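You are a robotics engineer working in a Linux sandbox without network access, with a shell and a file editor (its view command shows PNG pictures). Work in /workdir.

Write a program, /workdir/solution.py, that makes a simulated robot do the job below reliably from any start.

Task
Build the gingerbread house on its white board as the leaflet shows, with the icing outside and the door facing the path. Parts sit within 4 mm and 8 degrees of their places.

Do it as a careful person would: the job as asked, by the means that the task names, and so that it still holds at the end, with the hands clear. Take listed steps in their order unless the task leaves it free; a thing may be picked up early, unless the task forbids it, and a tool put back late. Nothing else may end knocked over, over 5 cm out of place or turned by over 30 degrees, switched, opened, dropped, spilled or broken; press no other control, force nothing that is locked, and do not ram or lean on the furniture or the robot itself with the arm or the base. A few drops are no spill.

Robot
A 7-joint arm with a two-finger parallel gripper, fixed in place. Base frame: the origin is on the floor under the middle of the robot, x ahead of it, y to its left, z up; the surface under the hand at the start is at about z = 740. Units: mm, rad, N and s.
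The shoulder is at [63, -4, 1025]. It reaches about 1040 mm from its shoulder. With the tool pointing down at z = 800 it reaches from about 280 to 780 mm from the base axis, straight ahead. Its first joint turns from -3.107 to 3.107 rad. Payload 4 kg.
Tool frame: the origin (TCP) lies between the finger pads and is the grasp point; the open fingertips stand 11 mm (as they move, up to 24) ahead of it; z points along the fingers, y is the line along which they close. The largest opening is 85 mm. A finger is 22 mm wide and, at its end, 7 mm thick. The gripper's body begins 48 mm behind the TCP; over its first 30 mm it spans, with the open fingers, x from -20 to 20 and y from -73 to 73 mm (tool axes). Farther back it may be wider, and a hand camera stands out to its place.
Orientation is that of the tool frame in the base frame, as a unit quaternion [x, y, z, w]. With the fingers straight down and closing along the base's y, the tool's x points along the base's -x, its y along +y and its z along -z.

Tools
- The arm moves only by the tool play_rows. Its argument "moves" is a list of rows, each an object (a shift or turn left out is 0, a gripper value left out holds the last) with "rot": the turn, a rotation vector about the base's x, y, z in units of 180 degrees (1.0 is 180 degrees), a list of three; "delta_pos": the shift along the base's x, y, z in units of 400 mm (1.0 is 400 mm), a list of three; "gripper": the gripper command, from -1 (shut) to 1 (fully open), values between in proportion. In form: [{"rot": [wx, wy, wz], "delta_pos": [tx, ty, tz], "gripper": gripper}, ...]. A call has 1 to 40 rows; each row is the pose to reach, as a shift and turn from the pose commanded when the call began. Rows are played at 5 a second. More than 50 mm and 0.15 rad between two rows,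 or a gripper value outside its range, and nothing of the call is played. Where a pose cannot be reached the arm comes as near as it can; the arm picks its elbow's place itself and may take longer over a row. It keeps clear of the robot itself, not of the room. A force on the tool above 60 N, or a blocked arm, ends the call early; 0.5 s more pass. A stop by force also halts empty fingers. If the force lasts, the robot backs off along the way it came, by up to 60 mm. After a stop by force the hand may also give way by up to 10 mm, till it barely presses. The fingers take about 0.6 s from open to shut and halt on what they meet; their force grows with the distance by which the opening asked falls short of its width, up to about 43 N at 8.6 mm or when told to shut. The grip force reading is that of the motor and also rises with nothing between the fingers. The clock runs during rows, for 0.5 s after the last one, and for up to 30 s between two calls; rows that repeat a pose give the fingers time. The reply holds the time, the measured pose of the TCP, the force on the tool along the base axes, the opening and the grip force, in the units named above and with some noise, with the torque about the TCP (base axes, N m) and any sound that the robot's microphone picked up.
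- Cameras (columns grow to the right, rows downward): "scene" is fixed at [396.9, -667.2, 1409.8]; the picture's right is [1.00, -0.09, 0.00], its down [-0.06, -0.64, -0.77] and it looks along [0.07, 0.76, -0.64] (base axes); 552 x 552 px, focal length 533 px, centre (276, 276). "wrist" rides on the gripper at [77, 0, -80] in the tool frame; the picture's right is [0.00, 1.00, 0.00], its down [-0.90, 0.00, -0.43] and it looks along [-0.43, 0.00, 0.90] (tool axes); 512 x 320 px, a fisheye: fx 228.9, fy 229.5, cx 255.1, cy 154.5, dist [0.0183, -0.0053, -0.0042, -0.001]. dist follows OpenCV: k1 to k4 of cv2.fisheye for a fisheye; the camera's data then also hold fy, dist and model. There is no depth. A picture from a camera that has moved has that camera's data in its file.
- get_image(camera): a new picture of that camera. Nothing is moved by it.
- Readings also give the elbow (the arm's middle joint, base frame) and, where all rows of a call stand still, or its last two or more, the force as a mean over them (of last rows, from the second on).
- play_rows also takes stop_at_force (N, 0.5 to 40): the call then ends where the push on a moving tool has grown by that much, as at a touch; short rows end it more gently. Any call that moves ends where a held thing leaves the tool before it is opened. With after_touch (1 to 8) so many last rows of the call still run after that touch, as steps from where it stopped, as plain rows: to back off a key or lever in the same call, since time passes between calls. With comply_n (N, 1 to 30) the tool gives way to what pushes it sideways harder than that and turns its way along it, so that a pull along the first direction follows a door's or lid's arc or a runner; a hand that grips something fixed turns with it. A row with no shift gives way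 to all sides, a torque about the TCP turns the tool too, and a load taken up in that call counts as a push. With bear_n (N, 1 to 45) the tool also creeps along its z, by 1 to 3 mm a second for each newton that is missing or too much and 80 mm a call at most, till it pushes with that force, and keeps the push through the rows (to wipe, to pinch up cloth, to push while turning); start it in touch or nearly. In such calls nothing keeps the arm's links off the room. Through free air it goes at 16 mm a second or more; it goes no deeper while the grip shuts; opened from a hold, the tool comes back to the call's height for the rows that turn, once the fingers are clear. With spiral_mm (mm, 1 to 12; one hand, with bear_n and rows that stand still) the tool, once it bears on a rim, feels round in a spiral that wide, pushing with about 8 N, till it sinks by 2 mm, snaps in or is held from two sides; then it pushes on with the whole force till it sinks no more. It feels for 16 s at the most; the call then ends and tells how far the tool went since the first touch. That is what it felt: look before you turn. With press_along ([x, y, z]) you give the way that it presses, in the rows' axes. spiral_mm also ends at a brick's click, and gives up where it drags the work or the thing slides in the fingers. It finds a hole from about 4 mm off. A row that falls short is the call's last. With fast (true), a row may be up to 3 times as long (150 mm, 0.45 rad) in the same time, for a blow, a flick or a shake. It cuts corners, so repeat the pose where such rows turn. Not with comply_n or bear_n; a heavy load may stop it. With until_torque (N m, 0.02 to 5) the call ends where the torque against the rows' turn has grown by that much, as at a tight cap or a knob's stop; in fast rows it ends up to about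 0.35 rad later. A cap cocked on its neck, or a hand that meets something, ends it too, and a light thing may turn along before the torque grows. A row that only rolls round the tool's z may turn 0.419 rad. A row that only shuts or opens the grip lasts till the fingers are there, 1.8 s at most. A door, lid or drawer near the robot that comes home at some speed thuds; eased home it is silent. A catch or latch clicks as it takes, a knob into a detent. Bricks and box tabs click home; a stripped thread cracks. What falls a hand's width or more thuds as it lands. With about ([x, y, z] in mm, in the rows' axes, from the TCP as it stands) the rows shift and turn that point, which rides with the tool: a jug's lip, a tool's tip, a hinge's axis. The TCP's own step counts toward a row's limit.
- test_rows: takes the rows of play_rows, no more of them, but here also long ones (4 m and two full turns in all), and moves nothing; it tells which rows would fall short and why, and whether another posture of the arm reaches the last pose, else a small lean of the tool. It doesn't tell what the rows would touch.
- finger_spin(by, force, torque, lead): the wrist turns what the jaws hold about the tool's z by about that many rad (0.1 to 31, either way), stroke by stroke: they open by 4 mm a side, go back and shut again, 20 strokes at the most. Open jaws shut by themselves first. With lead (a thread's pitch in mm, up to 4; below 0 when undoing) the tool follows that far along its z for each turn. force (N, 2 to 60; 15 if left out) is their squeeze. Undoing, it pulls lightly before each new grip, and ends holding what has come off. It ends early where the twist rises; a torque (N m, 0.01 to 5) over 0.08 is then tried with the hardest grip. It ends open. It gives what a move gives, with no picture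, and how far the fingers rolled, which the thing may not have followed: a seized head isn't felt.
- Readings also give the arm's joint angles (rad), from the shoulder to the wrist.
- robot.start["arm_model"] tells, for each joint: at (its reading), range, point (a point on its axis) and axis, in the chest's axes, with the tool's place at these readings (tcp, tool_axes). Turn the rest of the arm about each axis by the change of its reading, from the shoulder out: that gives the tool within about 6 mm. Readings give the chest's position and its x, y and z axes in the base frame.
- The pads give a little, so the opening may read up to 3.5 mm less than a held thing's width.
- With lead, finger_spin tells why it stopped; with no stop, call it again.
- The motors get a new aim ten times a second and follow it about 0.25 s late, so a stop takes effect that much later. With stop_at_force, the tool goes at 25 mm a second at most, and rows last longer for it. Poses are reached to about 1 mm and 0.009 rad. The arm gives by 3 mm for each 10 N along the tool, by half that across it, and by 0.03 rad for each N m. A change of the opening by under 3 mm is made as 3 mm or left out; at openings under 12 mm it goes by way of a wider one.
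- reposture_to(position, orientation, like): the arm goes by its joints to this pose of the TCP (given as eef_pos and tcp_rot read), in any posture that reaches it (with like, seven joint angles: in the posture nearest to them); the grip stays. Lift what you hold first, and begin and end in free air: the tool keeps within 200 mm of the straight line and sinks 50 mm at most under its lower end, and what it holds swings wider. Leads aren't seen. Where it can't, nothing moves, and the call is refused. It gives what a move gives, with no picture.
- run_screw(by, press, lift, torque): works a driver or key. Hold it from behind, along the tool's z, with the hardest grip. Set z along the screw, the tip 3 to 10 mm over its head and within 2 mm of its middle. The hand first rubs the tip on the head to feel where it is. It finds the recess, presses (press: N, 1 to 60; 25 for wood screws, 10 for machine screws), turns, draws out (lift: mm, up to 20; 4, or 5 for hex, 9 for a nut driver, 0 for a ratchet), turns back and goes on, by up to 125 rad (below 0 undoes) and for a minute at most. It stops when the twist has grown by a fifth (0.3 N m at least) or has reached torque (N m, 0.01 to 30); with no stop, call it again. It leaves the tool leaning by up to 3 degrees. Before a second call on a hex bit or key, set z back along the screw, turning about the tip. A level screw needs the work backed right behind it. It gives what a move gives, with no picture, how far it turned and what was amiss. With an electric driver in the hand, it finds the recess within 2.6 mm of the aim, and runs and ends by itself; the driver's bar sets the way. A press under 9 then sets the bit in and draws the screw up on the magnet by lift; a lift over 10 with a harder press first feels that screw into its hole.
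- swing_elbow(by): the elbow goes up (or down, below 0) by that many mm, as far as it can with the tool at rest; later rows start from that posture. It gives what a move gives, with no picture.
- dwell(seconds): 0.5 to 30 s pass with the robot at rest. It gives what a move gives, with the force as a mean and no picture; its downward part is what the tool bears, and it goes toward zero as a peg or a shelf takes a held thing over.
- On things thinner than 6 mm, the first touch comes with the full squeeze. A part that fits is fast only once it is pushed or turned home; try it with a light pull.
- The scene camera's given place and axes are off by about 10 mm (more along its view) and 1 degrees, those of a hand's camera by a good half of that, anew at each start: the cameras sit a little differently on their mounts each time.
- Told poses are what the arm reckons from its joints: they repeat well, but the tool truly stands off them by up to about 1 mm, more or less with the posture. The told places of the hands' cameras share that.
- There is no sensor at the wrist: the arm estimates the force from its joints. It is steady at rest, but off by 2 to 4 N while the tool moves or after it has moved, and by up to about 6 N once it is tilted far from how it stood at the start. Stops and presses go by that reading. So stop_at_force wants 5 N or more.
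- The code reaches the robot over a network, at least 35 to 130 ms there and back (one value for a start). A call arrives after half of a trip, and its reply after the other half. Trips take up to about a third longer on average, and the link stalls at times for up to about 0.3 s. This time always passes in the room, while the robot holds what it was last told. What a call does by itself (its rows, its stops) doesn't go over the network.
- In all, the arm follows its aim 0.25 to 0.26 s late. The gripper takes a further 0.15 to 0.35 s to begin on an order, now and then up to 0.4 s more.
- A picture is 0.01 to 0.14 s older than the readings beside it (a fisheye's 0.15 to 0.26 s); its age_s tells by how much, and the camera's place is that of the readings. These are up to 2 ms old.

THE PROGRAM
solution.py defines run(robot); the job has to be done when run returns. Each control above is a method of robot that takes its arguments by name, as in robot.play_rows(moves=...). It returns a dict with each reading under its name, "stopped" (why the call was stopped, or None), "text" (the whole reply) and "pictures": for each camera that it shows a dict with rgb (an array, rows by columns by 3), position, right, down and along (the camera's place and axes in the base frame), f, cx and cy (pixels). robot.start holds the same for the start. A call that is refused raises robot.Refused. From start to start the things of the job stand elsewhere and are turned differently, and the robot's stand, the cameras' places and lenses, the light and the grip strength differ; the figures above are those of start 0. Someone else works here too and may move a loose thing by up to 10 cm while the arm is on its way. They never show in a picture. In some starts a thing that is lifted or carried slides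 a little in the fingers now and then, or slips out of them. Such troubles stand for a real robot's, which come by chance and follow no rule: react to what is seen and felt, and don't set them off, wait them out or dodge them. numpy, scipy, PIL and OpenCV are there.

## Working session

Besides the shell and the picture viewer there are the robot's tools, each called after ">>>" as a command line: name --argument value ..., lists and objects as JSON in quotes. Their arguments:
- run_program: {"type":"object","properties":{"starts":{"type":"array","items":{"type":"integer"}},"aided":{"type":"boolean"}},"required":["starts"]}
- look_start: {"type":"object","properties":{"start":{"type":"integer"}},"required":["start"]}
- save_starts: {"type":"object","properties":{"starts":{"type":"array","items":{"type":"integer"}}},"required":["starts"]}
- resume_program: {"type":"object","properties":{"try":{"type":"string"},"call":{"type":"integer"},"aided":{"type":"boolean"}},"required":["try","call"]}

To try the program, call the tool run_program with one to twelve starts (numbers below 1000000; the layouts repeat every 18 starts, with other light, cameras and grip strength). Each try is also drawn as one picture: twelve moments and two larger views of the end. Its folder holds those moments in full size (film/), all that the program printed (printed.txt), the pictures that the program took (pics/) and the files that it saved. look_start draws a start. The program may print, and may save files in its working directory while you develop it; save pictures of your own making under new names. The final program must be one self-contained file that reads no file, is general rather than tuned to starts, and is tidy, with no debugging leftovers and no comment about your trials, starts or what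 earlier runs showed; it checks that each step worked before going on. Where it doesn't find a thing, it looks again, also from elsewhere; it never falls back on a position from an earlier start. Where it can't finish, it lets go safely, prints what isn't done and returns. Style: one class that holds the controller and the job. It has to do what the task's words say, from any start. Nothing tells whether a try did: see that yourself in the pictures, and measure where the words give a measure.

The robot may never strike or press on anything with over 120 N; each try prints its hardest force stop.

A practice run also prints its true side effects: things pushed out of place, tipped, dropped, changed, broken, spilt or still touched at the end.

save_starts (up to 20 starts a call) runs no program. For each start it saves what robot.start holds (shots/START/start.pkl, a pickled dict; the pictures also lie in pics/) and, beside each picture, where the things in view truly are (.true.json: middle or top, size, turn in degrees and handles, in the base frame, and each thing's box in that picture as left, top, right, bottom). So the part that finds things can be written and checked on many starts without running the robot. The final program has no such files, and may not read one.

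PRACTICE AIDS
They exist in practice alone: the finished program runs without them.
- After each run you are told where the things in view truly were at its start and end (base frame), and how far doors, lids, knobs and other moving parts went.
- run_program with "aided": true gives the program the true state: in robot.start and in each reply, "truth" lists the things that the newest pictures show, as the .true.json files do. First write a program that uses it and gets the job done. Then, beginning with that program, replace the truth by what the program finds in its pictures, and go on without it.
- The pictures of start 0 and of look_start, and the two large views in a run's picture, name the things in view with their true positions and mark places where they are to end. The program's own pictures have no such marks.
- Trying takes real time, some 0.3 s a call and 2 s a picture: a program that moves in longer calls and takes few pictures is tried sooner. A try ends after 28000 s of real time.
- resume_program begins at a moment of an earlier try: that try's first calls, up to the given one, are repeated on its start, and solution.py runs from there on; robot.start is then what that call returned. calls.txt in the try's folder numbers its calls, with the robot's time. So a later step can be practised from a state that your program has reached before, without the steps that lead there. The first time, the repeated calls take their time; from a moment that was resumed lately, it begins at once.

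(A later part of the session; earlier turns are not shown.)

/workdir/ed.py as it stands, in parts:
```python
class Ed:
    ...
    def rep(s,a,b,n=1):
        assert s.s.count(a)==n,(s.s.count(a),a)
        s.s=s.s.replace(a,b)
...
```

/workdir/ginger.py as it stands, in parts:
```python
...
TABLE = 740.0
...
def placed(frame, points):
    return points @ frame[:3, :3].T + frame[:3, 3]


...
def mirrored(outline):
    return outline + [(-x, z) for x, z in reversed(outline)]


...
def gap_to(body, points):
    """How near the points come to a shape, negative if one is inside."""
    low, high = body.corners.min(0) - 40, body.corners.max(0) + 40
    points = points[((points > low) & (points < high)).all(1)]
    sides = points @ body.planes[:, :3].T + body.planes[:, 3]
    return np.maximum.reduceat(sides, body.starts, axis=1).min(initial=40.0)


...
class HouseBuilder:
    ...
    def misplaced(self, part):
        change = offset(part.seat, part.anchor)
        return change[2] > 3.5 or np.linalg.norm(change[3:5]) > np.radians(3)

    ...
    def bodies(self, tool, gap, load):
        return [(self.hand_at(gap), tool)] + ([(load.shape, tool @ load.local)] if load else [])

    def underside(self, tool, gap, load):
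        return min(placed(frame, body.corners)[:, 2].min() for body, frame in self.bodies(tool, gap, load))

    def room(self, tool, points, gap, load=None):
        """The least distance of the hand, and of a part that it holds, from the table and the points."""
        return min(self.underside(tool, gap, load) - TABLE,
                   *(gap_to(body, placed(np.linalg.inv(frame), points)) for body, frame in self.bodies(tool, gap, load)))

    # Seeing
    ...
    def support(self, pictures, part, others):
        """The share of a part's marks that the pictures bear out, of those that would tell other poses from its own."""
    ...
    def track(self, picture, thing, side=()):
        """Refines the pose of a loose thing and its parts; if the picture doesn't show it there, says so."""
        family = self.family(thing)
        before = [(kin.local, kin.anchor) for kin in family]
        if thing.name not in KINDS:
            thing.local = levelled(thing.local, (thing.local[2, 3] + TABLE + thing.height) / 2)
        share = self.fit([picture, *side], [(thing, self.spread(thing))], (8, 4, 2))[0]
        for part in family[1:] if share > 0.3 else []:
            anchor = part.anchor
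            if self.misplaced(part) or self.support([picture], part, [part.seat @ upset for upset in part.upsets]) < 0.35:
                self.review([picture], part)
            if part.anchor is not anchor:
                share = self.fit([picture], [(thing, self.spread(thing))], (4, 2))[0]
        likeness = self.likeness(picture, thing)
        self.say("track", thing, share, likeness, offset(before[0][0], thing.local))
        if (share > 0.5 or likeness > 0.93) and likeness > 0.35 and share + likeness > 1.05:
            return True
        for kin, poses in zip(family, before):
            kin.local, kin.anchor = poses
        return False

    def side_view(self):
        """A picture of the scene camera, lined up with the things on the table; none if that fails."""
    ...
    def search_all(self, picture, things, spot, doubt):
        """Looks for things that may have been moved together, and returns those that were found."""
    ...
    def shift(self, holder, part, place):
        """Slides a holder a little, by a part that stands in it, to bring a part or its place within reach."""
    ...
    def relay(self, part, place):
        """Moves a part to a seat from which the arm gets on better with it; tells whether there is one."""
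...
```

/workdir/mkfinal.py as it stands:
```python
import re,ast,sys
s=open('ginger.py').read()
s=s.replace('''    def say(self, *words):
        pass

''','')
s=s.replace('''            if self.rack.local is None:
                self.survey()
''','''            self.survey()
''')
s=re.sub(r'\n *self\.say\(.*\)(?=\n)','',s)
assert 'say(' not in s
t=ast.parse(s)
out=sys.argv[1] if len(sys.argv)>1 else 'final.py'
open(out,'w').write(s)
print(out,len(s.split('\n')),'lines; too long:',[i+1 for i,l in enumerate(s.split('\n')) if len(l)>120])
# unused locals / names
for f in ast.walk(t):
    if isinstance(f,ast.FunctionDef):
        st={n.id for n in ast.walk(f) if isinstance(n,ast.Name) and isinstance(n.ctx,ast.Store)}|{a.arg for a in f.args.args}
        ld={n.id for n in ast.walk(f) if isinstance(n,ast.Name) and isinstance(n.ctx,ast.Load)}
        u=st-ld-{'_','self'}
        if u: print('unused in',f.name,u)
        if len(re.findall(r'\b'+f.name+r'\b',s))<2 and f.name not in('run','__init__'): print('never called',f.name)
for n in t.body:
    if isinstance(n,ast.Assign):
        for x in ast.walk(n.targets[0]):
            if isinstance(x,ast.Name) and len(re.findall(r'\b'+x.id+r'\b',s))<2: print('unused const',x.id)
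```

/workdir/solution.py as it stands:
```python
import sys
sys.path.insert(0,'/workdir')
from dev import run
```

```bash
cd /workdir && sed -n 1110,1516p ginger.py
```

```text
                if found and (arm_joints(lifted) is None or not clear(straight(found[-1], lifted, 10), 3, 0)):
                    break
                found.append(lifted)
            return [(30 * k + 4 * max(floor - self.underside(lifted, gap, load), 0), found[:k + 1])
                    for k, lifted in enumerate(found) if arm_joints(lifted) is not None]

        pairs = sorted(itertools.product(lifts(start), lifts(goal)), key=lambda pair: pair[0][0] + pair[1][0])
        for margin, drawn_in in itertools.product((22, 10), (0, 0.4, 0.8)):
            for (_, up), (_, down) in pairs:
                crossing = [arm_joints(up[-1]), arm_joints(down[-1])]
                crossing[0][6] = np.unwrap([self.reply["joint angles"][6], crossing[0][6]])[1]
                if drawn_in:
                    crossing.insert(1, np.mean(crossing, 0) + drawn_in * np.array([0, -0.8, 0, 0.8, 0, 0, 0]))
                if crossing[1][3] < 2.4 and clear(swing(crossing, 3), margin, margin / 100):
                    return [[tool for a, b in zip(leg[:-1], leg[1:]) for tool in straight(a, b, 36)]
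                            for leg in (up + up[-1:] + swing(crossing), down[::-1])]
        return None

    def unwind(self):
        """Brings the arm, well above the table, back into the posture for which the ways are planned."""
        rest = pose(480, 0, 1050, yaw=90 if self.hand.local[1, 0] < 0 else -90) @ DOWN
        self.play(sum(self.route(rest) or [], []))
        if self.hand.local[2, 3] > 980:
            self.say("unwind", self.hand.local, self.reply["joint angles"])
            self.note(self.robot.reposture_to(
                position=rest[:3, 3].tolist(), orientation=Rotation.from_matrix(rest[:3, :3]).as_quat().tolist(),
                like=arm_joints(rest).tolist()))

    def travel(self, goal, halt=False):
        """Goes to a tool pose, or with halt only as far as the last way down; tells whether it got there."""
        for attempt in range(3):
            if attempt == 2 or (self.reply["joint angles"][5] < 0 and not near(self.hand.local, goal, 200, 30)):
                self.unwind()
            legs = self.route(goal)
            if legs is None:
                self.say("no route", self.hand.local, goal)
                return False
            way = legs[0] if halt else legs[0] + legs[1]
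            if self.play(way + way[-1:] * 2):
                return True
            if self.reply["stopped"]:
                return False
        return False

    def approach(self, loose, aim):
        """Comes down to a pose beside a loose thing in stages, and follows the thing in a picture at each."""
        for stage in range(4):
            arrived = self.travel(aim(), halt=stage == 0)
            if not self.check(loose) or not arrived:
                return False
            if near(self.hand.local, aim(), 4, 4):
                return True
        return False

    # Planning

    def grasps(self, part):
        """Tool poses in the part's axes, each with its openings and a price for being awkward."""
        for (x, z, price), yaw, tilt in itertools.product(part.pivots, part.yaws, range(-60, 61, 10)):
            extra, ahead, price = 0, 0, price + abs(tilt) * 0.5 + tilt ** 2 / 100
            if part.name == "roof":
                ahead = 0.12 * tilt - 6.6 * np.sign(tilt)
                z = 9 + 11 * abs(np.sin(np.radians(tilt))) + part.depth * np.cos(np.radians(tilt))
                price += 12 * abs(np.cos(np.radians(yaw))) + 15 * (abs(tilt) > 40)
            if part.name == "chimney" and yaw % 180:
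                extra, price = 17, price + 15
            pads = pose(z=FINGERTIP - part.depth)
            yield SimpleNamespace(
                tool=pose(x, 0, z, yaw=yaw) @ pose(ahead, pitch=tilt) @ DOWN @ np.linalg.inv(pads), pads=pads,
                price=price, gap=part.gap + extra, grip=part.grip, width=part.width, release=part.width + 11 + extra,
                hover=part.hover, spare=part.spare, slack=part.slack, rim=False)

    def rim_grasps(self, part, source):
        """Grasps for a part that lies: the fingers' lowest corners go down beside it, nearly to what it lies on."""
        for (z, axis, width, depth), side, tilt in itertools.product(part.rims, (1, -1), (0, 30, -30, 45, -45, 60, -60)):
            across = source[:3, axis] * side
            if abs(across[2]) < 0.6:
                down, tool = unit(across * across[2] - VERTICAL), pose(*placed(source, np.array([0, 0, z])))
                tool[:3, :3] = np.c_[np.cross(across, down), across, down]
                corner = np.array([-11 * np.sign(tilt), 0, fingertip(width)])
                held = tool @ pose(z=depth, pitch=tilt) @ pose(*-corner)
                yield SimpleNamespace(
                    tool=np.linalg.inv(source) @ held, pads=pose(*offset(held, tool)[:3]), price=70 + abs(tilt) / 4,
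                    gap=min(width + 22, 85), grip=width - 4 if part.grip else 0, width=width if part.grip else 7,
                    release=min(max(width + 11, 30), 85),
                    hover=70, spare=LIFT, slack=[0.8] * 5 + [0.8 * (part.name != "stick")], rim=True)

    def options(self, part, source, targets):
        """The grasps with which the arm can both take a part and set it at one of the targets, the easiest first."""
        found = []
        for grasp in itertools.chain(self.grasps(part), self.rim_grasps(part, source) if source[2, 2] < 0.7 else ()):
            price = grasp.price + max(strain(above(source, z) @ grasp.tool) for z in (0, grasp.hover)) / 2
            for number, target in enumerate(targets if np.isfinite(price) else []):
                total = price + max(strain(above(target, z) @ grasp.tool) for z in (0, part.foot + 25))
                if np.isfinite(total):
                    roll = arm_joints(target @ grasp.tool)[6] - arm_joints(source @ grasp.tool)[6]
                    found.append(SimpleNamespace(**dict(vars(grasp), price=total + 1.5 * abs(roll), target=number)))
        return sorted(found, key=lambda grasp: grasp.price)

    def plan(self, part, targets, source=None):
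        """The easiest such grasp that also keeps the hand off everything else, or None."""
        source, points = self.where(part) if source is None else source, self.obstacles(part)
        for grasp in self.options(part, source, targets):
            if all(self.room(above(frame, z) @ grasp.tool, points, gap) > 5 for z in (6 * grasp.rim, 20, 40)
                   for frame, gap in ((targets[grasp.target], grasp.release), (source, grasp.gap))):
                return grasp
        return None

    def targets(self, part, holder, seat):
        return [self.where(holder) @ seat @ pose(yaw=turn) for turn in part.turns]

    def easiest(self, parts, places):
        """The part and place to go on with, such that the other part of its kind has an easy way too."""
        prices = [[getattr(self.plan(part, self.targets(part, self.board, place)), "price", 500) for place in places]
                  for part in parts]
        order = min(itertools.permutations(range(len(parts))),
                    key=lambda order: sum(prices[i][j] for i, j in enumerate(order)))
        first = min(range(len(parts)), key=lambda i: prices[i][order[i]])
        return parts[first], places[order[first]]

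    def shifts(self, holder, part, place):
        """Poses of a holder, a little way off and clear of the other things, that bring a part within reach."""
        before, others, found = holder.local, self.obstacles(*self.family(holder)), []
        margin = min(8, gap_to(holder.shape, placed(np.linalg.inv(before), others)) - 1)
        for heading, length, turn in itertools.product(range(90, 271, 30), (20, 40), range(-20, 21, 10)):
            holder.local = pose(*pose(yaw=heading)[:2, 0] * length) @ before @ pose(yaw=turn)
            if all(gap_to(holder.shape, placed(np.linalg.inv(frame), others)) > margin
                   for frame in straight(before, holder.local, 15)):
                for grasp in self.options(part, self.where(part), self.targets(part, self.board, place))[:1]:
                    found.append((grasp.price + abs(turn) / 2 + length / 5, holder.local))
        holder.local = before
        return [goal for _, goal in sorted(found, key=lambda entry: entry[0])]

    def stands(self, part):
        """Seats in which a part can be gripped anew, in groups: free origins, then standing, then lying on the table."""
        kind = [other for other in self.parts if other.name == part.name]
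        origins = [self.origins[other.number] for other in kind if other.number in self.origins]
        yield [(holder, seat @ pose(yaw=yaw)) for holder, seat in origins for yaw in (0, 180)[:1 + part.tumbled]
               if not any(near(self.where(holder) @ seat, self.where(other), 20, 181) for other in kind)]
        if part.tumbled:
            source, points = self.where(part), self.obstacles(part)[:, :2]
            spots = [spot for spot in np.array(box(range(440, 801, 30), range(-330, 481, 30), [0]), float)
                     if np.linalg.norm(points - spot[:2], axis=1).min() > part.shape.radius + 8]
            spots = sorted(spots, key=lambda spot: np.linalg.norm(spot - source[:3, 3]))[:30:5]
            for turns in (part.stands, [pose(roll=np.copysign(90, source[2, 1]))] * (part.name != "roof")):
                yield [(None, pose(*spot, yaw=yaw) @ resting(part.shape, turn, TABLE))
                       for spot, yaw, turn in itertools.product(spots, range(0, 360, 45), turns)]

    # Handling

    def reach(self, part, grasp):
        """Brings the open fingers round a part; if it wasn't where it was thought to be, finds it anew."""
        self.set_opening(grasp.gap)
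        loose = part.parent or part
        if self.approach(loose, lambda: above(self.where(part), grasp.hover) @ grasp.tool):
            if part.parent:
                self.review([self.picture], part)
                self.fit([self.picture], [(part, part.play)], (5, 3, 2))
            tool, clear = (above(self.where(part), height) @ grasp.tool for height in (0, grasp.hover))
            if self.move(clear) and self.move(tool, 5, stop_at_force=8) and self.check(loose):
                if near(tool, self.where(part) @ grasp.tool, 3, 4):
                    return True
            self.move(clear, 8)
        self.find(loose)
        return False

    def grip(self, part, grasp):
        """Closes the fingers on a part, and sets it straight if it leans; tells whether it is in them."""
        if not self.reach(part, grasp):
            return False
        if part.name == "roof":
            self.set_opening(23)
            frame, self.opening = self.where(part), grasp.grip
            self.play([frame @ pose(z=1.2 * k) @ grasp.tool for k in range(2, 8)])
            part.local = part.local @ pose(z=offset(frame, self.hand.local @ np.linalg.inv(grasp.tool))[2] - 2)
        self.set_opening(grasp.grip)
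        if part.parent and self.misplaced(part) and rise(part.seat, part.anchor) < 3.5:
            self.move(self.where(part.parent) @ part.seat @ grasp.tool, 1.5, stop_at_force=15)
            part.local = part.seat
        pinch = grasp.tool @ grasp.pads
        error = offset(pinch, np.linalg.inv(self.where(part)) @ self.hand.local @ grasp.pads)
        self.say("gripped", part, self.reply["finger_gap"], self.reply["gripper_force"], error)
        error *= [1, 0, 1, 1, 1, 1] if grasp.rim or part.name in ("roof", "stick") else FLAT_SLIDE
        part.parent, part.grasp, part.lifted = self.hand, grasp, False
        part.local = part.anchor = grasp.pads @ np.linalg.inv(pinch @ nudge(error))
        self.check(None)
        part.anchor, part.lifted = part.local, True
        return part.parent is self.hand

    def take(self, part, grasp, origin):
        """Lifts a part clear of its origin; one that slides too far in the fingers is set down again."""
        if not self.grip(part, grasp):
            return False
        source = self.where(origin[0]) @ origin[1]
        self.move(pose(*way_up(source) * LIFT) @ self.hand.local, 8)
        if not self.check(None):
            return False
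        if part.name == "roof" or grasp.rim:
            part.anchor = part.local
        if rise(source, self.where(part)) > LIFT - grasp.spare:
            return True
        if self.sink(part, *origin) or self.put(part, *origin):
            self.release(part, *origin)
        return False

    def over(self, part, holder, seat, height, aside=0):
        """The tool pose that has the held part some height short of a seat."""
        return above(self.where(holder) @ pose(y=-aside) @ seat, height) @ np.linalg.inv(part.local)

    def sink(self, part, holder, seat):
        """Lowers a held part into a seat, and stirs it if it catches on the rim; tells whether it is home."""
        def short():
            return rise(self.where(holder) @ seat, self.where(part))

        for radius in (1, 1.8, None):
            self.move(self.over(part, holder, seat, -1), 1.5, stop_at_force=9)
            if short() > 2.5 or part.name == "stick":
                self.check(holder)
            if part.parent is not self.hand:
                return False
            self.say("sunk", part, offset(self.where(holder) @ seat, self.where(part)), self.reply["force"])
            if short() < 2.5 or short() > part.foot + 2 or radius is None or holder is None:
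                return short() < (2.5 if radius and holder else 6)
            circle = arc(0, 0, radius, 0, 720, 17, squash=0.7)
            self.play([self.over(part, holder, seat @ pose(x, y), short() - 1.5 - 0.2 * k)
                       for k, (x, y) in enumerate(circle)], stop_at_force=16)

    def put(self, part, holder, seat, aside=0):
        """Brings a held part home into a seat, aiming a little to either side if need be; tells whether it is there."""
        for seat in [seat @ pose(y=side * part.play[1]) for side in (0, 1.5, -1.5, 0)]:
            aim = functools.partial(self.over, part, holder, seat, part.foot + 25, aside)
            if not self.approach(holder, aim):
                if part.parent is not self.hand or holder is None or not self.route(aim()):
                    return False
                self.find(holder)
                continue
            if holder is self.board and part.name in ("wall", "door gable", "roof") and any(
                    self.misplaced(other) for other in self.family(holder)[1:]):
                return False
            self.move(self.over(part, holder, seat, part.foot + 25), 1.5)
            if self.move(self.over(part, holder, seat, part.foot + 4), 4, stop_at_force=8) and self.check(holder):
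                self.say("entry", part, offset(self.where(holder) @ seat, self.where(part)))
                self.move(self.over(part, holder, seat, part.foot + 3), 1.5)
                if self.sink(part, holder, seat):
                    return True
            if part.parent is not self.hand:
                return False
            self.move(self.over(part, holder, seat, part.foot + 25), 8)
        return False

    def release(self, part, holder, seat):
        """Lets go of a part in its seat, backs off and looks whether it has stayed there."""
        part.lost = placed(self.where(part), part.shape.centre)
        self.settle(part, holder, seat)
        clear = pose(*way_up(self.where(part)) * part.grasp.hover) @ self.hand.local
        self.set_opening(part.grasp.release)
        self.move(clear, 10)
        if not (self.check(part.parent or part) and (part.parent is None or self.present(part))):
            self.recover(part, [(holder, seat)])

    def recover(self, part, seats):
        """Looks for a part that has left the fingers: in these seats, and then wherever it may have fallen."""
        self.set_opening(max(self.opening, part.gap))
        for holder, seat in sorted(seats, key=lambda s: np.linalg.norm((self.where(s[0]) @ s[1])[:3, 3] - part.lost)):
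            self.settle(part, holder, seat)
            if part.parent:
                if not (self.viewpoint(self.where(part)[:2, 3], 280, subject=part) and self.check(holder)):
                    self.picture = self.find(holder)
                if self.present(part):
                    return
        self.rummage(part, part.lost)

    def shift(self, holder, part, place):
        """Slides a holder a little, by a part that stands in it, to bring a part or its place within reach."""
        handles = [other for other in self.parts
                   if holder and other.parent is holder and other.name in ("wall", "door gable", "window gable")]
        for goal in self.shifts(holder, part, place) if handles and not holder.shifted else []:
            plans = [(self.plan(handle, [goal @ handle.seat]), handle) for handle in handles]
            plans = sorted((entry for entry in plans if entry[0]), key=lambda entry: entry[0].price)
            for grasp, handle in plans[:1]:
                self.say("shift", holder, holder.local, goal, handle, grasp.price)
                if self.grip(handle, grasp):
                    way = straight(self.hand.local, goal @ np.linalg.inv(holder.local) @ self.hand.local, 2.5, 1)
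                    self.play(way + way[-1:], stop_at_force=25)
                    holder.local, holder.shifted = self.where(handle) @ np.linalg.inv(handle.seat), True
                    self.release(handle, holder, handle.seat)
                return True
        return False

    def carry(self, part, grasp, holder, seat, aside=0):
        """One try at taking a part to a seat; if that fails, the part is left where it came from."""
        self.say("carry", part, grasp.price, grasp.tool, self.where(holder) @ seat)
        origin = (part.parent, part.seat) if part.parent else (None, part.local)
        if part.name == "roof" and not part.tumbled:
            origin = self.tray, np.linalg.inv(self.tray.local) @ part.local
        self.origins.setdefault(part.number, origin)
        seats = [origin]
        if self.take(part, grasp, origin):
            seats.insert(0, (holder, seat @ pose(yaw=part.turns[grasp.target])))
            for (holder, seat), side_step in zip(seats, (aside, 0)):
                if part.parent is self.hand and self.put(part, holder, seat, side_step):
                    self.release(part, holder, seat)
        if part.parent is self.hand:
            raise RuntimeError(f"the {part.name} goes neither into its place nor back")
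        if part.local is None:
            self.recover(part, seats)

    def relay(self, part, place):
        """Moves a part to a seat from which the arm gets on better with it; tells whether there is one."""
        goals = self.targets(part, self.board, place)
        for rank, seats in enumerate(self.stands(part)):
            frames, ways = [self.where(holder) @ seat for holder, seat in seats], []
            for frame, (holder, seat) in zip(frames, seats):
                grasp = self.plan(part, [frame])
                onward = grasp and self.plan(part, goals, frame)
                if onward or (grasp and rank == 0):
                    ways.append((grasp.price + getattr(onward, "price", 500), grasp, holder, seat))
            if ways:
                self.carry(part, *min(ways, key=lambda way: way[0])[1:])
                return True
            goals += frames[:16]
        return False

    # The job

    def install(self, part, place, aside):
        """One try at taking a part to its place, or at bringing the two within the arm's reach."""
        grasp = self.plan(part, self.targets(part, self.board, place))
        if grasp:
            self.carry(part, grasp, self.board, place, aside)
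        elif not (self.shift(part.parent, part, place) or self.relay(part, place) or self.shift(self.board, part, place)):
            raise RuntimeError(f"the arm can't take the {part.name} to its place")

    def straighten(self):
        """Sets right the parts on the board that lean or aren't right down."""
        for _ in range(3):
            for part in self.family(self.board)[1:]:
                grasp = self.misplaced(part) and self.plan(part, [self.board.local @ part.seat])
                if grasp:
                    self.say("straighten", part, offset(part.seat, part.anchor), grasp.price)
                    if self.grip(part, grasp):
                        if rise(self.board.local @ part.seat, self.where(part)) > 3.5:
                            self.move(self.over(part, self.board, part.seat, part.foot + 3), 1.5, stop_at_force=15)
                            self.sink(part, self.board, part.seat)
                        self.release(part, self.board, part.seat)
                    elif part.local is None:
                        self.recover(part, [(self.board, part.seat)])

    def carry_out(self, name, places, aside):
        """Does one step of the leaflet."""
        for _ in range(7 * len(places) + 1):
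            self.straighten()
            kind = [part for part in self.parts if part.name == name]
            taken = [part.seat[:3, 3] for part in kind if part.parent is self.board]
            free = [place for place in places if not any(np.allclose(place[:3, 3], spot) for spot in taken)]
            if not free:
                return
            self.install(*self.easiest([part for part in kind if part.parent is not self.board], free), aside)
        raise RuntimeError(f"the {name} doesn't get to its place")

    def inspect(self):
        """Looks the house over from above and from the side; tells whether all is as it should be."""
        if not (self.viewpoint(placed(self.board.local, np.array([0, -30, 0])), 300) and self.check(self.board)):
            self.picture = self.find(self.board)
        pictures, doubtful = [self.picture] + self.side_view(), []
        for part in self.parts:
            self.review(pictures, part)
            share = self.support(pictures, part, [part.seat @ pose(*step) for step in 10 * np.eye(3)])
            self.say("inspect", part, share)
            if share < 0.4 and part.name in ("roof", "chimney", "tree", "stick"):
                doubtful.append(part)
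        for part in doubtful:
            part.lost = placed(self.where(part), part.shape.centre)
            self.recover(part, [(self.board, part.seat)])
        return not self.undone()

    def undone(self):
        return [part.name for part in self.parts
                if part.parent is not self.board or part.lost is not None or self.misplaced(part)]

    def let_go(self):
        """Sets a held part down on whatever is under it, and takes the hand up."""
        part = self.held()
        if part:
            self.move(pose(z=TABLE - self.underside(self.hand.local, part.gap, part)) @ self.hand.local, 5,
                      stop_at_force=6)
            self.set_opening(part.gap + 17)
            part.parent = part.local = None
        self.move(raised(self.hand.local, max(1000 - self.hand.local[2, 3], 30)), 15, stop_at_force=15)

    def build(self):
        try:
            if self.rack.local is None:
                self.survey()
            for _ in range(3):
                for step in STEPS:
                    self.carry_out(*step)
                if self.inspect():
                    break
        except (RuntimeError, self.robot.Refused) as reason:
            print(f"Stopped: {reason}.")
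            self.let_go()
        print("Not done: " + ", ".join(self.undone()) + "." if self.undone() else "The house is built.")


def run(robot):
    HouseBuilder(robot).build()
```

```bash
cd /workdir && cat ed.py && cat dev.py && python mkfinal.py && awk 'length>120{print FILENAME": "FNR": "$0}' final.py
```

```text
class Ed:
    def __init__(s,f='ginger.py'): s.f=f; s.s=open(f).read()
    def rep(s,a,b,n=1):
        assert s.s.count(a)==n,(s.s.count(a),a)
        s.s=s.s.replace(a,b)
    def between(s,a,b,new):
        i=s.s.index(a); j=s.s.index(b,i) if b else len(s.s)
        s.s=s.s[:i]+new+s.s[j:]
    def __enter__(s): return s
    def __exit__(s,t,*a):
        if t is None: open(s.f,'w').write(s.s)
import ginger,pickle,traceback,sys,time,copy,os,json,glob
import numpy as np
from ginger import *
from truth import NAMES,tpose
np.set_printoptions(suppress=True,precision=2,linewidth=200)
def p6(T): return np.r_[T[:3,3],Rotation.from_matrix(T[:3,:3]).as_euler('xyz',degrees=True)]
class Counted:
    def __init__(s,robot): s._r=robot; s.n=0; s.start=robot.start; s.Refused=robot.Refused
    def __getattr__(s,k):
        f=getattr(s._r,k)
        def g(**kw):
            s.n+=1; o=f(**kw)
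            for line in o.get('text','').split('\n'):
                if any(w in line.lower() for w in('sound','heard','thud','click','crack','left','slip')) : print('   TEXT',s.n,line[:200])
            return o
        return g
class Dev(HouseBuilder):
    def __init__(s,robot):
        s.cfg=json.load(open('/workdir/sabotage.json')) if os.path.exists('/workdir/sabotage.json') else {}; s.hit=set(); s.rng=np.random.default_rng()
        s.log=[];s.truth=None;s.t0=time.time();s.last={}
        super().__init__(Counted(robot))
    def state(s):
        return [(None if t.parent is None else getattr(t.parent,'number',-1),t.local) for t in s.things],{k:(e.local,e.white) for k,e in s.eyes.items()},s.bias.copy(),s.pinch.local,s.opening,[(t.seat,t.anchor) for t in s.things],{k:(getattr(h,'number',None),l) for k,(h,l) in s.origins.items()}
    def look(s,camera='wrist'):
        o=s.robot.get_image(camera=camera); d=o['pictures'][camera]
        f=sys._getframe(1); h=s.held()
        while f.f_code.co_name=='check': f=f.f_back
        pic=s.develop(camera,d)
        d=dict(d); d['rgb']=np.asarray(d['rgb'],np.uint8)
        s.log.append(dict(tag=f.f_code.co_name,call=s.robot.n,camera=camera,data=d,truth=o.get('truth'),reply={k:v for k,v in s.reply.items() if k not in('pictures','truth')},state=s.state(),lifted=getattr(h,'lifted',False)))
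        if camera=='wrist' or f.f_code.co_name!='side_view': print(f"#{len(s.log)-1} c{s.robot.n} t={s.reply['clock']:.0f} {f.f_code.co_name} {camera} real={time.time()-s.t0:.0f} q={np.array(s.reply['joint angles']).round(1)}")
        for t in camera=='wrist' and o.get('truth') or []:
            n=NAMES.get(t['name'])
            if n is None: continue
            c=[x for x in s.things if x.name==n and s.where(x) is not None]
            if not c or n=='leaflet': continue
            x=min(c,key=lambda x:np.linalg.norm(placed(s.where(x),x.shape.centre)-t['centre']))
            e=placed(s.where(x),x.shape.centre)-t['centre']
            if x is h or np.linalg.norm(e)>4 and np.linalg.norm(e-s.last.get(x.number,0))>2: print('     TRUTH',n,t['centre'],t['yaw'],t['tilt'],'mine-true',e.round(1))
            s.last[x.number]=e
        return pic
    def put(s,part,holder,seat,aside=0):
        cfg=s.cfg
        if holder is s.board and part.name in cfg.get('kinds',[]) and part.number not in s.hit:
            s.hit.add(part.number)
            a=s.rng.uniform(0,6.28); r=s.rng.uniform(0,cfg.get('side',0)); h=s.rng.uniform(50,75)
            s.say('SABOTAGE',part,r,h)
            s.move(pose(z=h)@s.hand.local,20)
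            if r>.1: s.move(pose(r*np.cos(a),r*np.sin(a))@s.hand.local,20)
            o=s.opening; s.set_opening(min(part.grasp.gap+8,85)); s.move(pose(z=15)@s.hand.local,20); s.set_opening(o)
            s.check(None)
            if part.parent is not s.hand: return False
        return super().put(part,holder,seat,aside)
    def say(s,*w):
        o=[]
        for x in w:
            if isinstance(x,SimpleNamespace): o.append(x.name)
            elif isinstance(x,np.ndarray) and x.shape==(4,4): o.append(str(p6(x)))
            elif isinstance(x,np.ndarray) and x.shape==(6,): o.append(str(np.r_[x[:3],np.degrees(x[3:])]))
            elif isinstance(x,float): o.append(f'{x:.2f}')
            elif isinstance(x,list): o.append(str(np.array(x)))
            else: o.append(str(x).replace('\n',' | '))
        print('  ',*o)
def run(robot):
    out=sys.stdout; sys.stdout=open('dev.txt','w',buffering=1)
    b=Dev(robot)
    if robot.start['clock']>1:
        r,i=json.load(open('/workdir/resume.json'))
        e=pickle.load(open(f'/workdir/runs/{r}/log.pkl','rb'))[i]
        th,eyes,b.bias,b.pinch.local,b.opening,more,orig=e['state']; b.origins={k:(None if h is None else b.things[h],l) for k,(h,l) in orig.items()}; b.robot.n=e['call']
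        for t,(p,l),(t.seat,t.anchor) in zip(b.things,th,more): t.parent=None if p is None else b.hand if p==-1 else b.things[p]; t.local=l
        for k,(l,w) in eyes.items(): b.eyes[k].local=l; b.eyes[k].white=w
        for t in b.parts: t.lifted=True
    try:
        if os.path.exists('/workdir/hook.py'): exec(open('/workdir/hook.py').read(),dict(globals(),b=b,robot=b.robot))
        else: b.build()
    except Exception: traceback.print_exc(file=sys.stdout); b.look()
    b.look('scene')
    pickle.dump(b.log,open('log.pkl','wb'))
    sys.stdout.flush(); sys.stdout=out
    print(*[l for l in open('dev.txt').read().split('\n') if l[:1] not in '# '][-3:])
final.py 1491 lines; too long: [177, 540, 817, 926, 1166, 1226, 1417]
final.py: 177:     painted = [mirrored(side) for side in ([(19.4, 1.5), (7.7, 23)], [(15.4, 24.5), (5.3, 44)], [(10.4, 45.5), (0, 63)])]
final.py: 540:                    *(gap_to(body, placed(np.linalg.inv(frame), points)) for body, frame in self.bodies(tool, gap, load)))
final.py: 817:             if self.misplaced(part) or self.support([picture], part, [part.seat @ upset for upset in part.upsets]) < 0.35:
final.py: 926:             group = [other for other in stack if other is thing or not self.track(picture, other)] if thing in stack else []
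final.py: 1166:         for (z, axis, width, depth), side, tilt in itertools.product(part.rims, (1, -1), (0, 30, -30, 45, -45, 60, -60)):
final.py: 1226:         """Seats in which a part can be gripped anew, in groups: free origins, then standing, then lying on the table."""
final.py: 1417:         elif not (self.shift(part.parent, part, place) or self.relay(part, place) or self.shift(self.board, part, place)):
```

```bash
cd /workdir && cat judge.py && ls runs | tail -20 && ls runs/032_start50 && cat runs/032_start50/printed.txt | tail -40
```

```text
import sys,glob,pickle
from ginger import *
from truth import NAMES,CZ,tpose
np.set_printoptions(suppress=True,precision=1,linewidth=200)
SH={'window gable':gable_shape(False),'door gable':gable_shape(True),'wall':wall_shape(),'tree':tree_shape(),'roof':roof_shape(),'chimney':chimney_shape(),'stick':stick_shape()}
for f in sorted(glob.glob(f'runs/{int(sys.argv[1]):03d}_start*/log.pkl')):
    L=pickle.load(open(f,'rb'))
    B=[t for e in L for t in e['truth'] or [] if t['name']=='slotted house board'][-1]; B=tpose(B)
    out=[]
    for name,places,_ in STEPS:
        for pl in places:
            F=B@pl; c=placed(F,SH[name].centre); best=None
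            for e in L:
                for t in e['truth'] or []:
                    if NAMES.get(t['name'])==name and np.linalg.norm(c-t['centre'])<20: best=t
            if best is None: out.append(f'{name}:MISSING'); continue
            d=np.linalg.norm(c-best['centre']); tl=abs(best['tilt']-np.degrees(np.arccos(min(F[2,2],1))))
            y=(best['yaw']-np.degrees(np.arctan2(F[1,0],F[0,0]))+180)%360-180
            y=0 if name=='stick' else min(abs(y),180-abs(y)) if name=='chimney' else abs(y)
            out.append(f"{name[:4]} {d:.1f}/{tl:.0f}/{y:.0f}"+('!!' if d>2.5 or tl>3.5 or y>3.5 else ''))
    print(f.split('/')[1],' '.join(out))
026_start47
026_start48
026_start49
027_start45
028_start45
029_start45
030_start45
031_start45
032_start50
032_start51
032_start52
032_start53
032_start54
032_start55
032_start56
032_start57
032_start58
032_start59
032_start60
032_start61
calls.txt
dev.txt
film
film.png
log.pkl
pics
printed.txt
solution.py
The house is built.
```

```bash
cd /workdir && cat > e10.py <<'EOF'
from ed import Ed
with Ed() as e:
    e.rep('''    painted = [mirrored(side) for side in ([(19.4, 1.5), (7.7, 23)], [(15.4, 24.5), (5.3, 44)], [(10.4, 45.5), (0, 63)])]
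''','''    painted = [mirrored(side)
               for side in ([(19.4, 1.5), (7.7, 23)], [(15.4, 24.5), (5.3, 44)], [(10.4, 45.5), (0, 63)])]
''')
    e.rep('''        return min(self.underside(tool, gap, load) - TABLE,
                   *(gap_to(body, placed(np.linalg.inv(frame), points)) for body, frame in self.bodies(tool, gap, load)))
''','''        gaps = [gap_to(body, placed(np.linalg.inv(frame), points)) for body, frame in self.bodies(tool, gap, load)]
        return min(self.underside(tool, gap, load) - TABLE, *gaps)
''')
    e.rep('''            anchor = part.anchor
            if self.misplaced(part) or self.support([picture], part, [part.seat @ upset for upset in part.upsets]) < 0.35:
''','''            anchor, upsets = part.anchor, [part.seat @ upset for upset in part.upsets]
            if self.misplaced(part) or self.support([picture], part, upsets) < 0.35:
''')
    e.rep('''            group = [other for other in stack if other is thing or not self.track(picture, other)] if thing in stack else []
            if thing in self.search_all(picture, group or [thing], spot, doubt):
''','''            group = [thing]
            if thing in stack:
                group = [other for other in stack if other is thing or not self.track(picture, other)]
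            if thing in self.search_all(picture, group, spot, doubt):
''')
    e.rep('''        for (z, axis, width, depth), side, tilt in itertools.product(part.rims, (1, -1), (0, 30, -30, 45, -45, 60, -60)):
''','''        tilts = 0, 30, -30, 45, -45, 60, -60
        for (z, axis, width, depth), side, tilt in itertools.product(part.rims, (1, -1), tilts):
''')
    e.rep('''"""Seats in which a part can be gripped anew, in groups: free origins, then standing, then lying on the table."""''',
          '''"""Seats in which a part can be gripped anew, in groups: free origins, then standing, then lying."""''')
    e.rep('''        elif not (self.shift(part.parent, part, place) or self.relay(part, place) or self.shift(self.board, part, place)):
''','''        elif not (self.shift(part.parent, part, place) or self.relay(part, place)
                  or self.shift(self.board, part, place)):
''')
    e.rep('''        if (share > 0.5 or likeness > 0.93) and likeness > 0.35 and share + likeness > 1.05:''',
          '''        if (share > 0.5 or likeness > 0.88) and likeness > 0.35 and share + likeness > 1.05:''')
    e.rep('''        except (RuntimeError, self.robot.Refused) as reason:''','''        except Exception as reason:''')
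EOF
python e10.py && python mkfinal.py && grep -n "^.*track " runs/0[23]*/dev.txt | awk '{ if ($4+0<0.5 && $5+0>0.8) print }' | head -40
```

```text
final.py 1496 lines; too long: []
runs/021_start27/dev.txt:306:   track chimney 0.36 0.98 [-0.06 -0.1   0.   -0.   -0.    1.35]
runs/021_start27/dev.txt:311:   track chimney 0.24 0.99 [ 1.46  0.93  0.   -0.    0.    0.68]
runs/021_start27/dev.txt:316:   track chimney 0.36 0.97 [ 1.18  0.7   0.   -0.    0.    1.51]
runs/021_start27/dev.txt:321:   track chimney 0.36 0.98 [ 1.91  0.31  0.   -0.    0.    2.01]
runs/021_start27/dev.txt:326:   track chimney 0.36 0.98 [ 0.7   1.18  0.   -0.    0.    1.09]
runs/021_start27/dev.txt:331:   track chimney 0.36 0.97 [ 1.67  0.39  0.   -0.    0.    1.34]
runs/022_start26/dev.txt:303:   track chimney 0.30 0.83 [ 0.98 -5.45  0.    0.    0.   -2.24]
runs/022_start26/dev.txt:306:   track chimney 0.35 0.85 [ 3.96  1.37  0.   -0.    0.   -0.58]
runs/022_start26/dev.txt:334:   track chimney 0.34 0.85 [ 3.03 -2.72  0.    0.    0.   -1.06]
runs/022_start26/dev.txt:337:   track chimney 0.26 0.85 [ 1.13  7.94  0.   -0.    0.01  0.47]
runs/022_start27/dev.txt:315:   track chimney 0.36 0.98 [ 0.11 -0.13  0.    0.    0.    0.93]
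runs/022_start27/dev.txt:317:   track chimney 0.30 0.99 [-0.25 -0.17  0.    0.   -0.    0.5 ]
runs/022_start27/dev.txt:319:   track chimney 0.35 0.97 [ 0.17  0.18 -0.   -0.   -0.    0.05]
runs/026_start45/dev.txt:266:   track chimney 0.36 1.00 [-0.13  0.06  0.2   0.   -0.    0.65]
runs/026_start45/dev.txt:268:   track chimney 0.36 1.00 [-0.36  0.26 -0.01  0.   -0.    0.17]
runs/026_start45/dev.txt:270:   track chimney 0.35 0.99 [ 0.23 -0.37  0.04  0.   -0.   -0.07]
runs/032_start52/dev.txt:296:   track chimney 0.19 0.91 [ 0.11 -0.21  0.03  0.    0.   -0.57]
runs/032_start52/dev.txt:301:   track chimney 0.31 0.91 [ 1.19  0.18  0.1   0.    0.   -5.96]
```

```bash
cd /workdir && cat > e11.py <<'EOF'
from ed import Ed
with Ed() as e:
    e.rep('''likeness > 0.88) and''','''likeness > 0.93) and''')
    e.rep('''        found = loose is None or self.track(self.picture, loose, self.side_view() if loose.tumbled else [])
''','''        side = self.side_view() if loose and (loose.tumbled or loose is self.chimney) else []
        found = loose is None or self.track(self.picture, loose, side)
''')
EOF
python e11.py && python mkfinal.py && cp ginger.py old/ginger_v9.py && cp final.py solution.py && python -c "import solution" && grep -n "say\|dev\|open(" solution.py | head
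```

```text
final.py 1497 lines; too long: []
546:        return self.develop(camera, self.robot.get_image(camera=camera)["pictures"][camera])
548:    def develop(self, camera, data):
810:        """Refines the pose of a loose thing and its parts; if the picture doesn't show it there, says so."""
1025:        self.develop("wrist", self.robot.start["pictures"]["wrist"])
```

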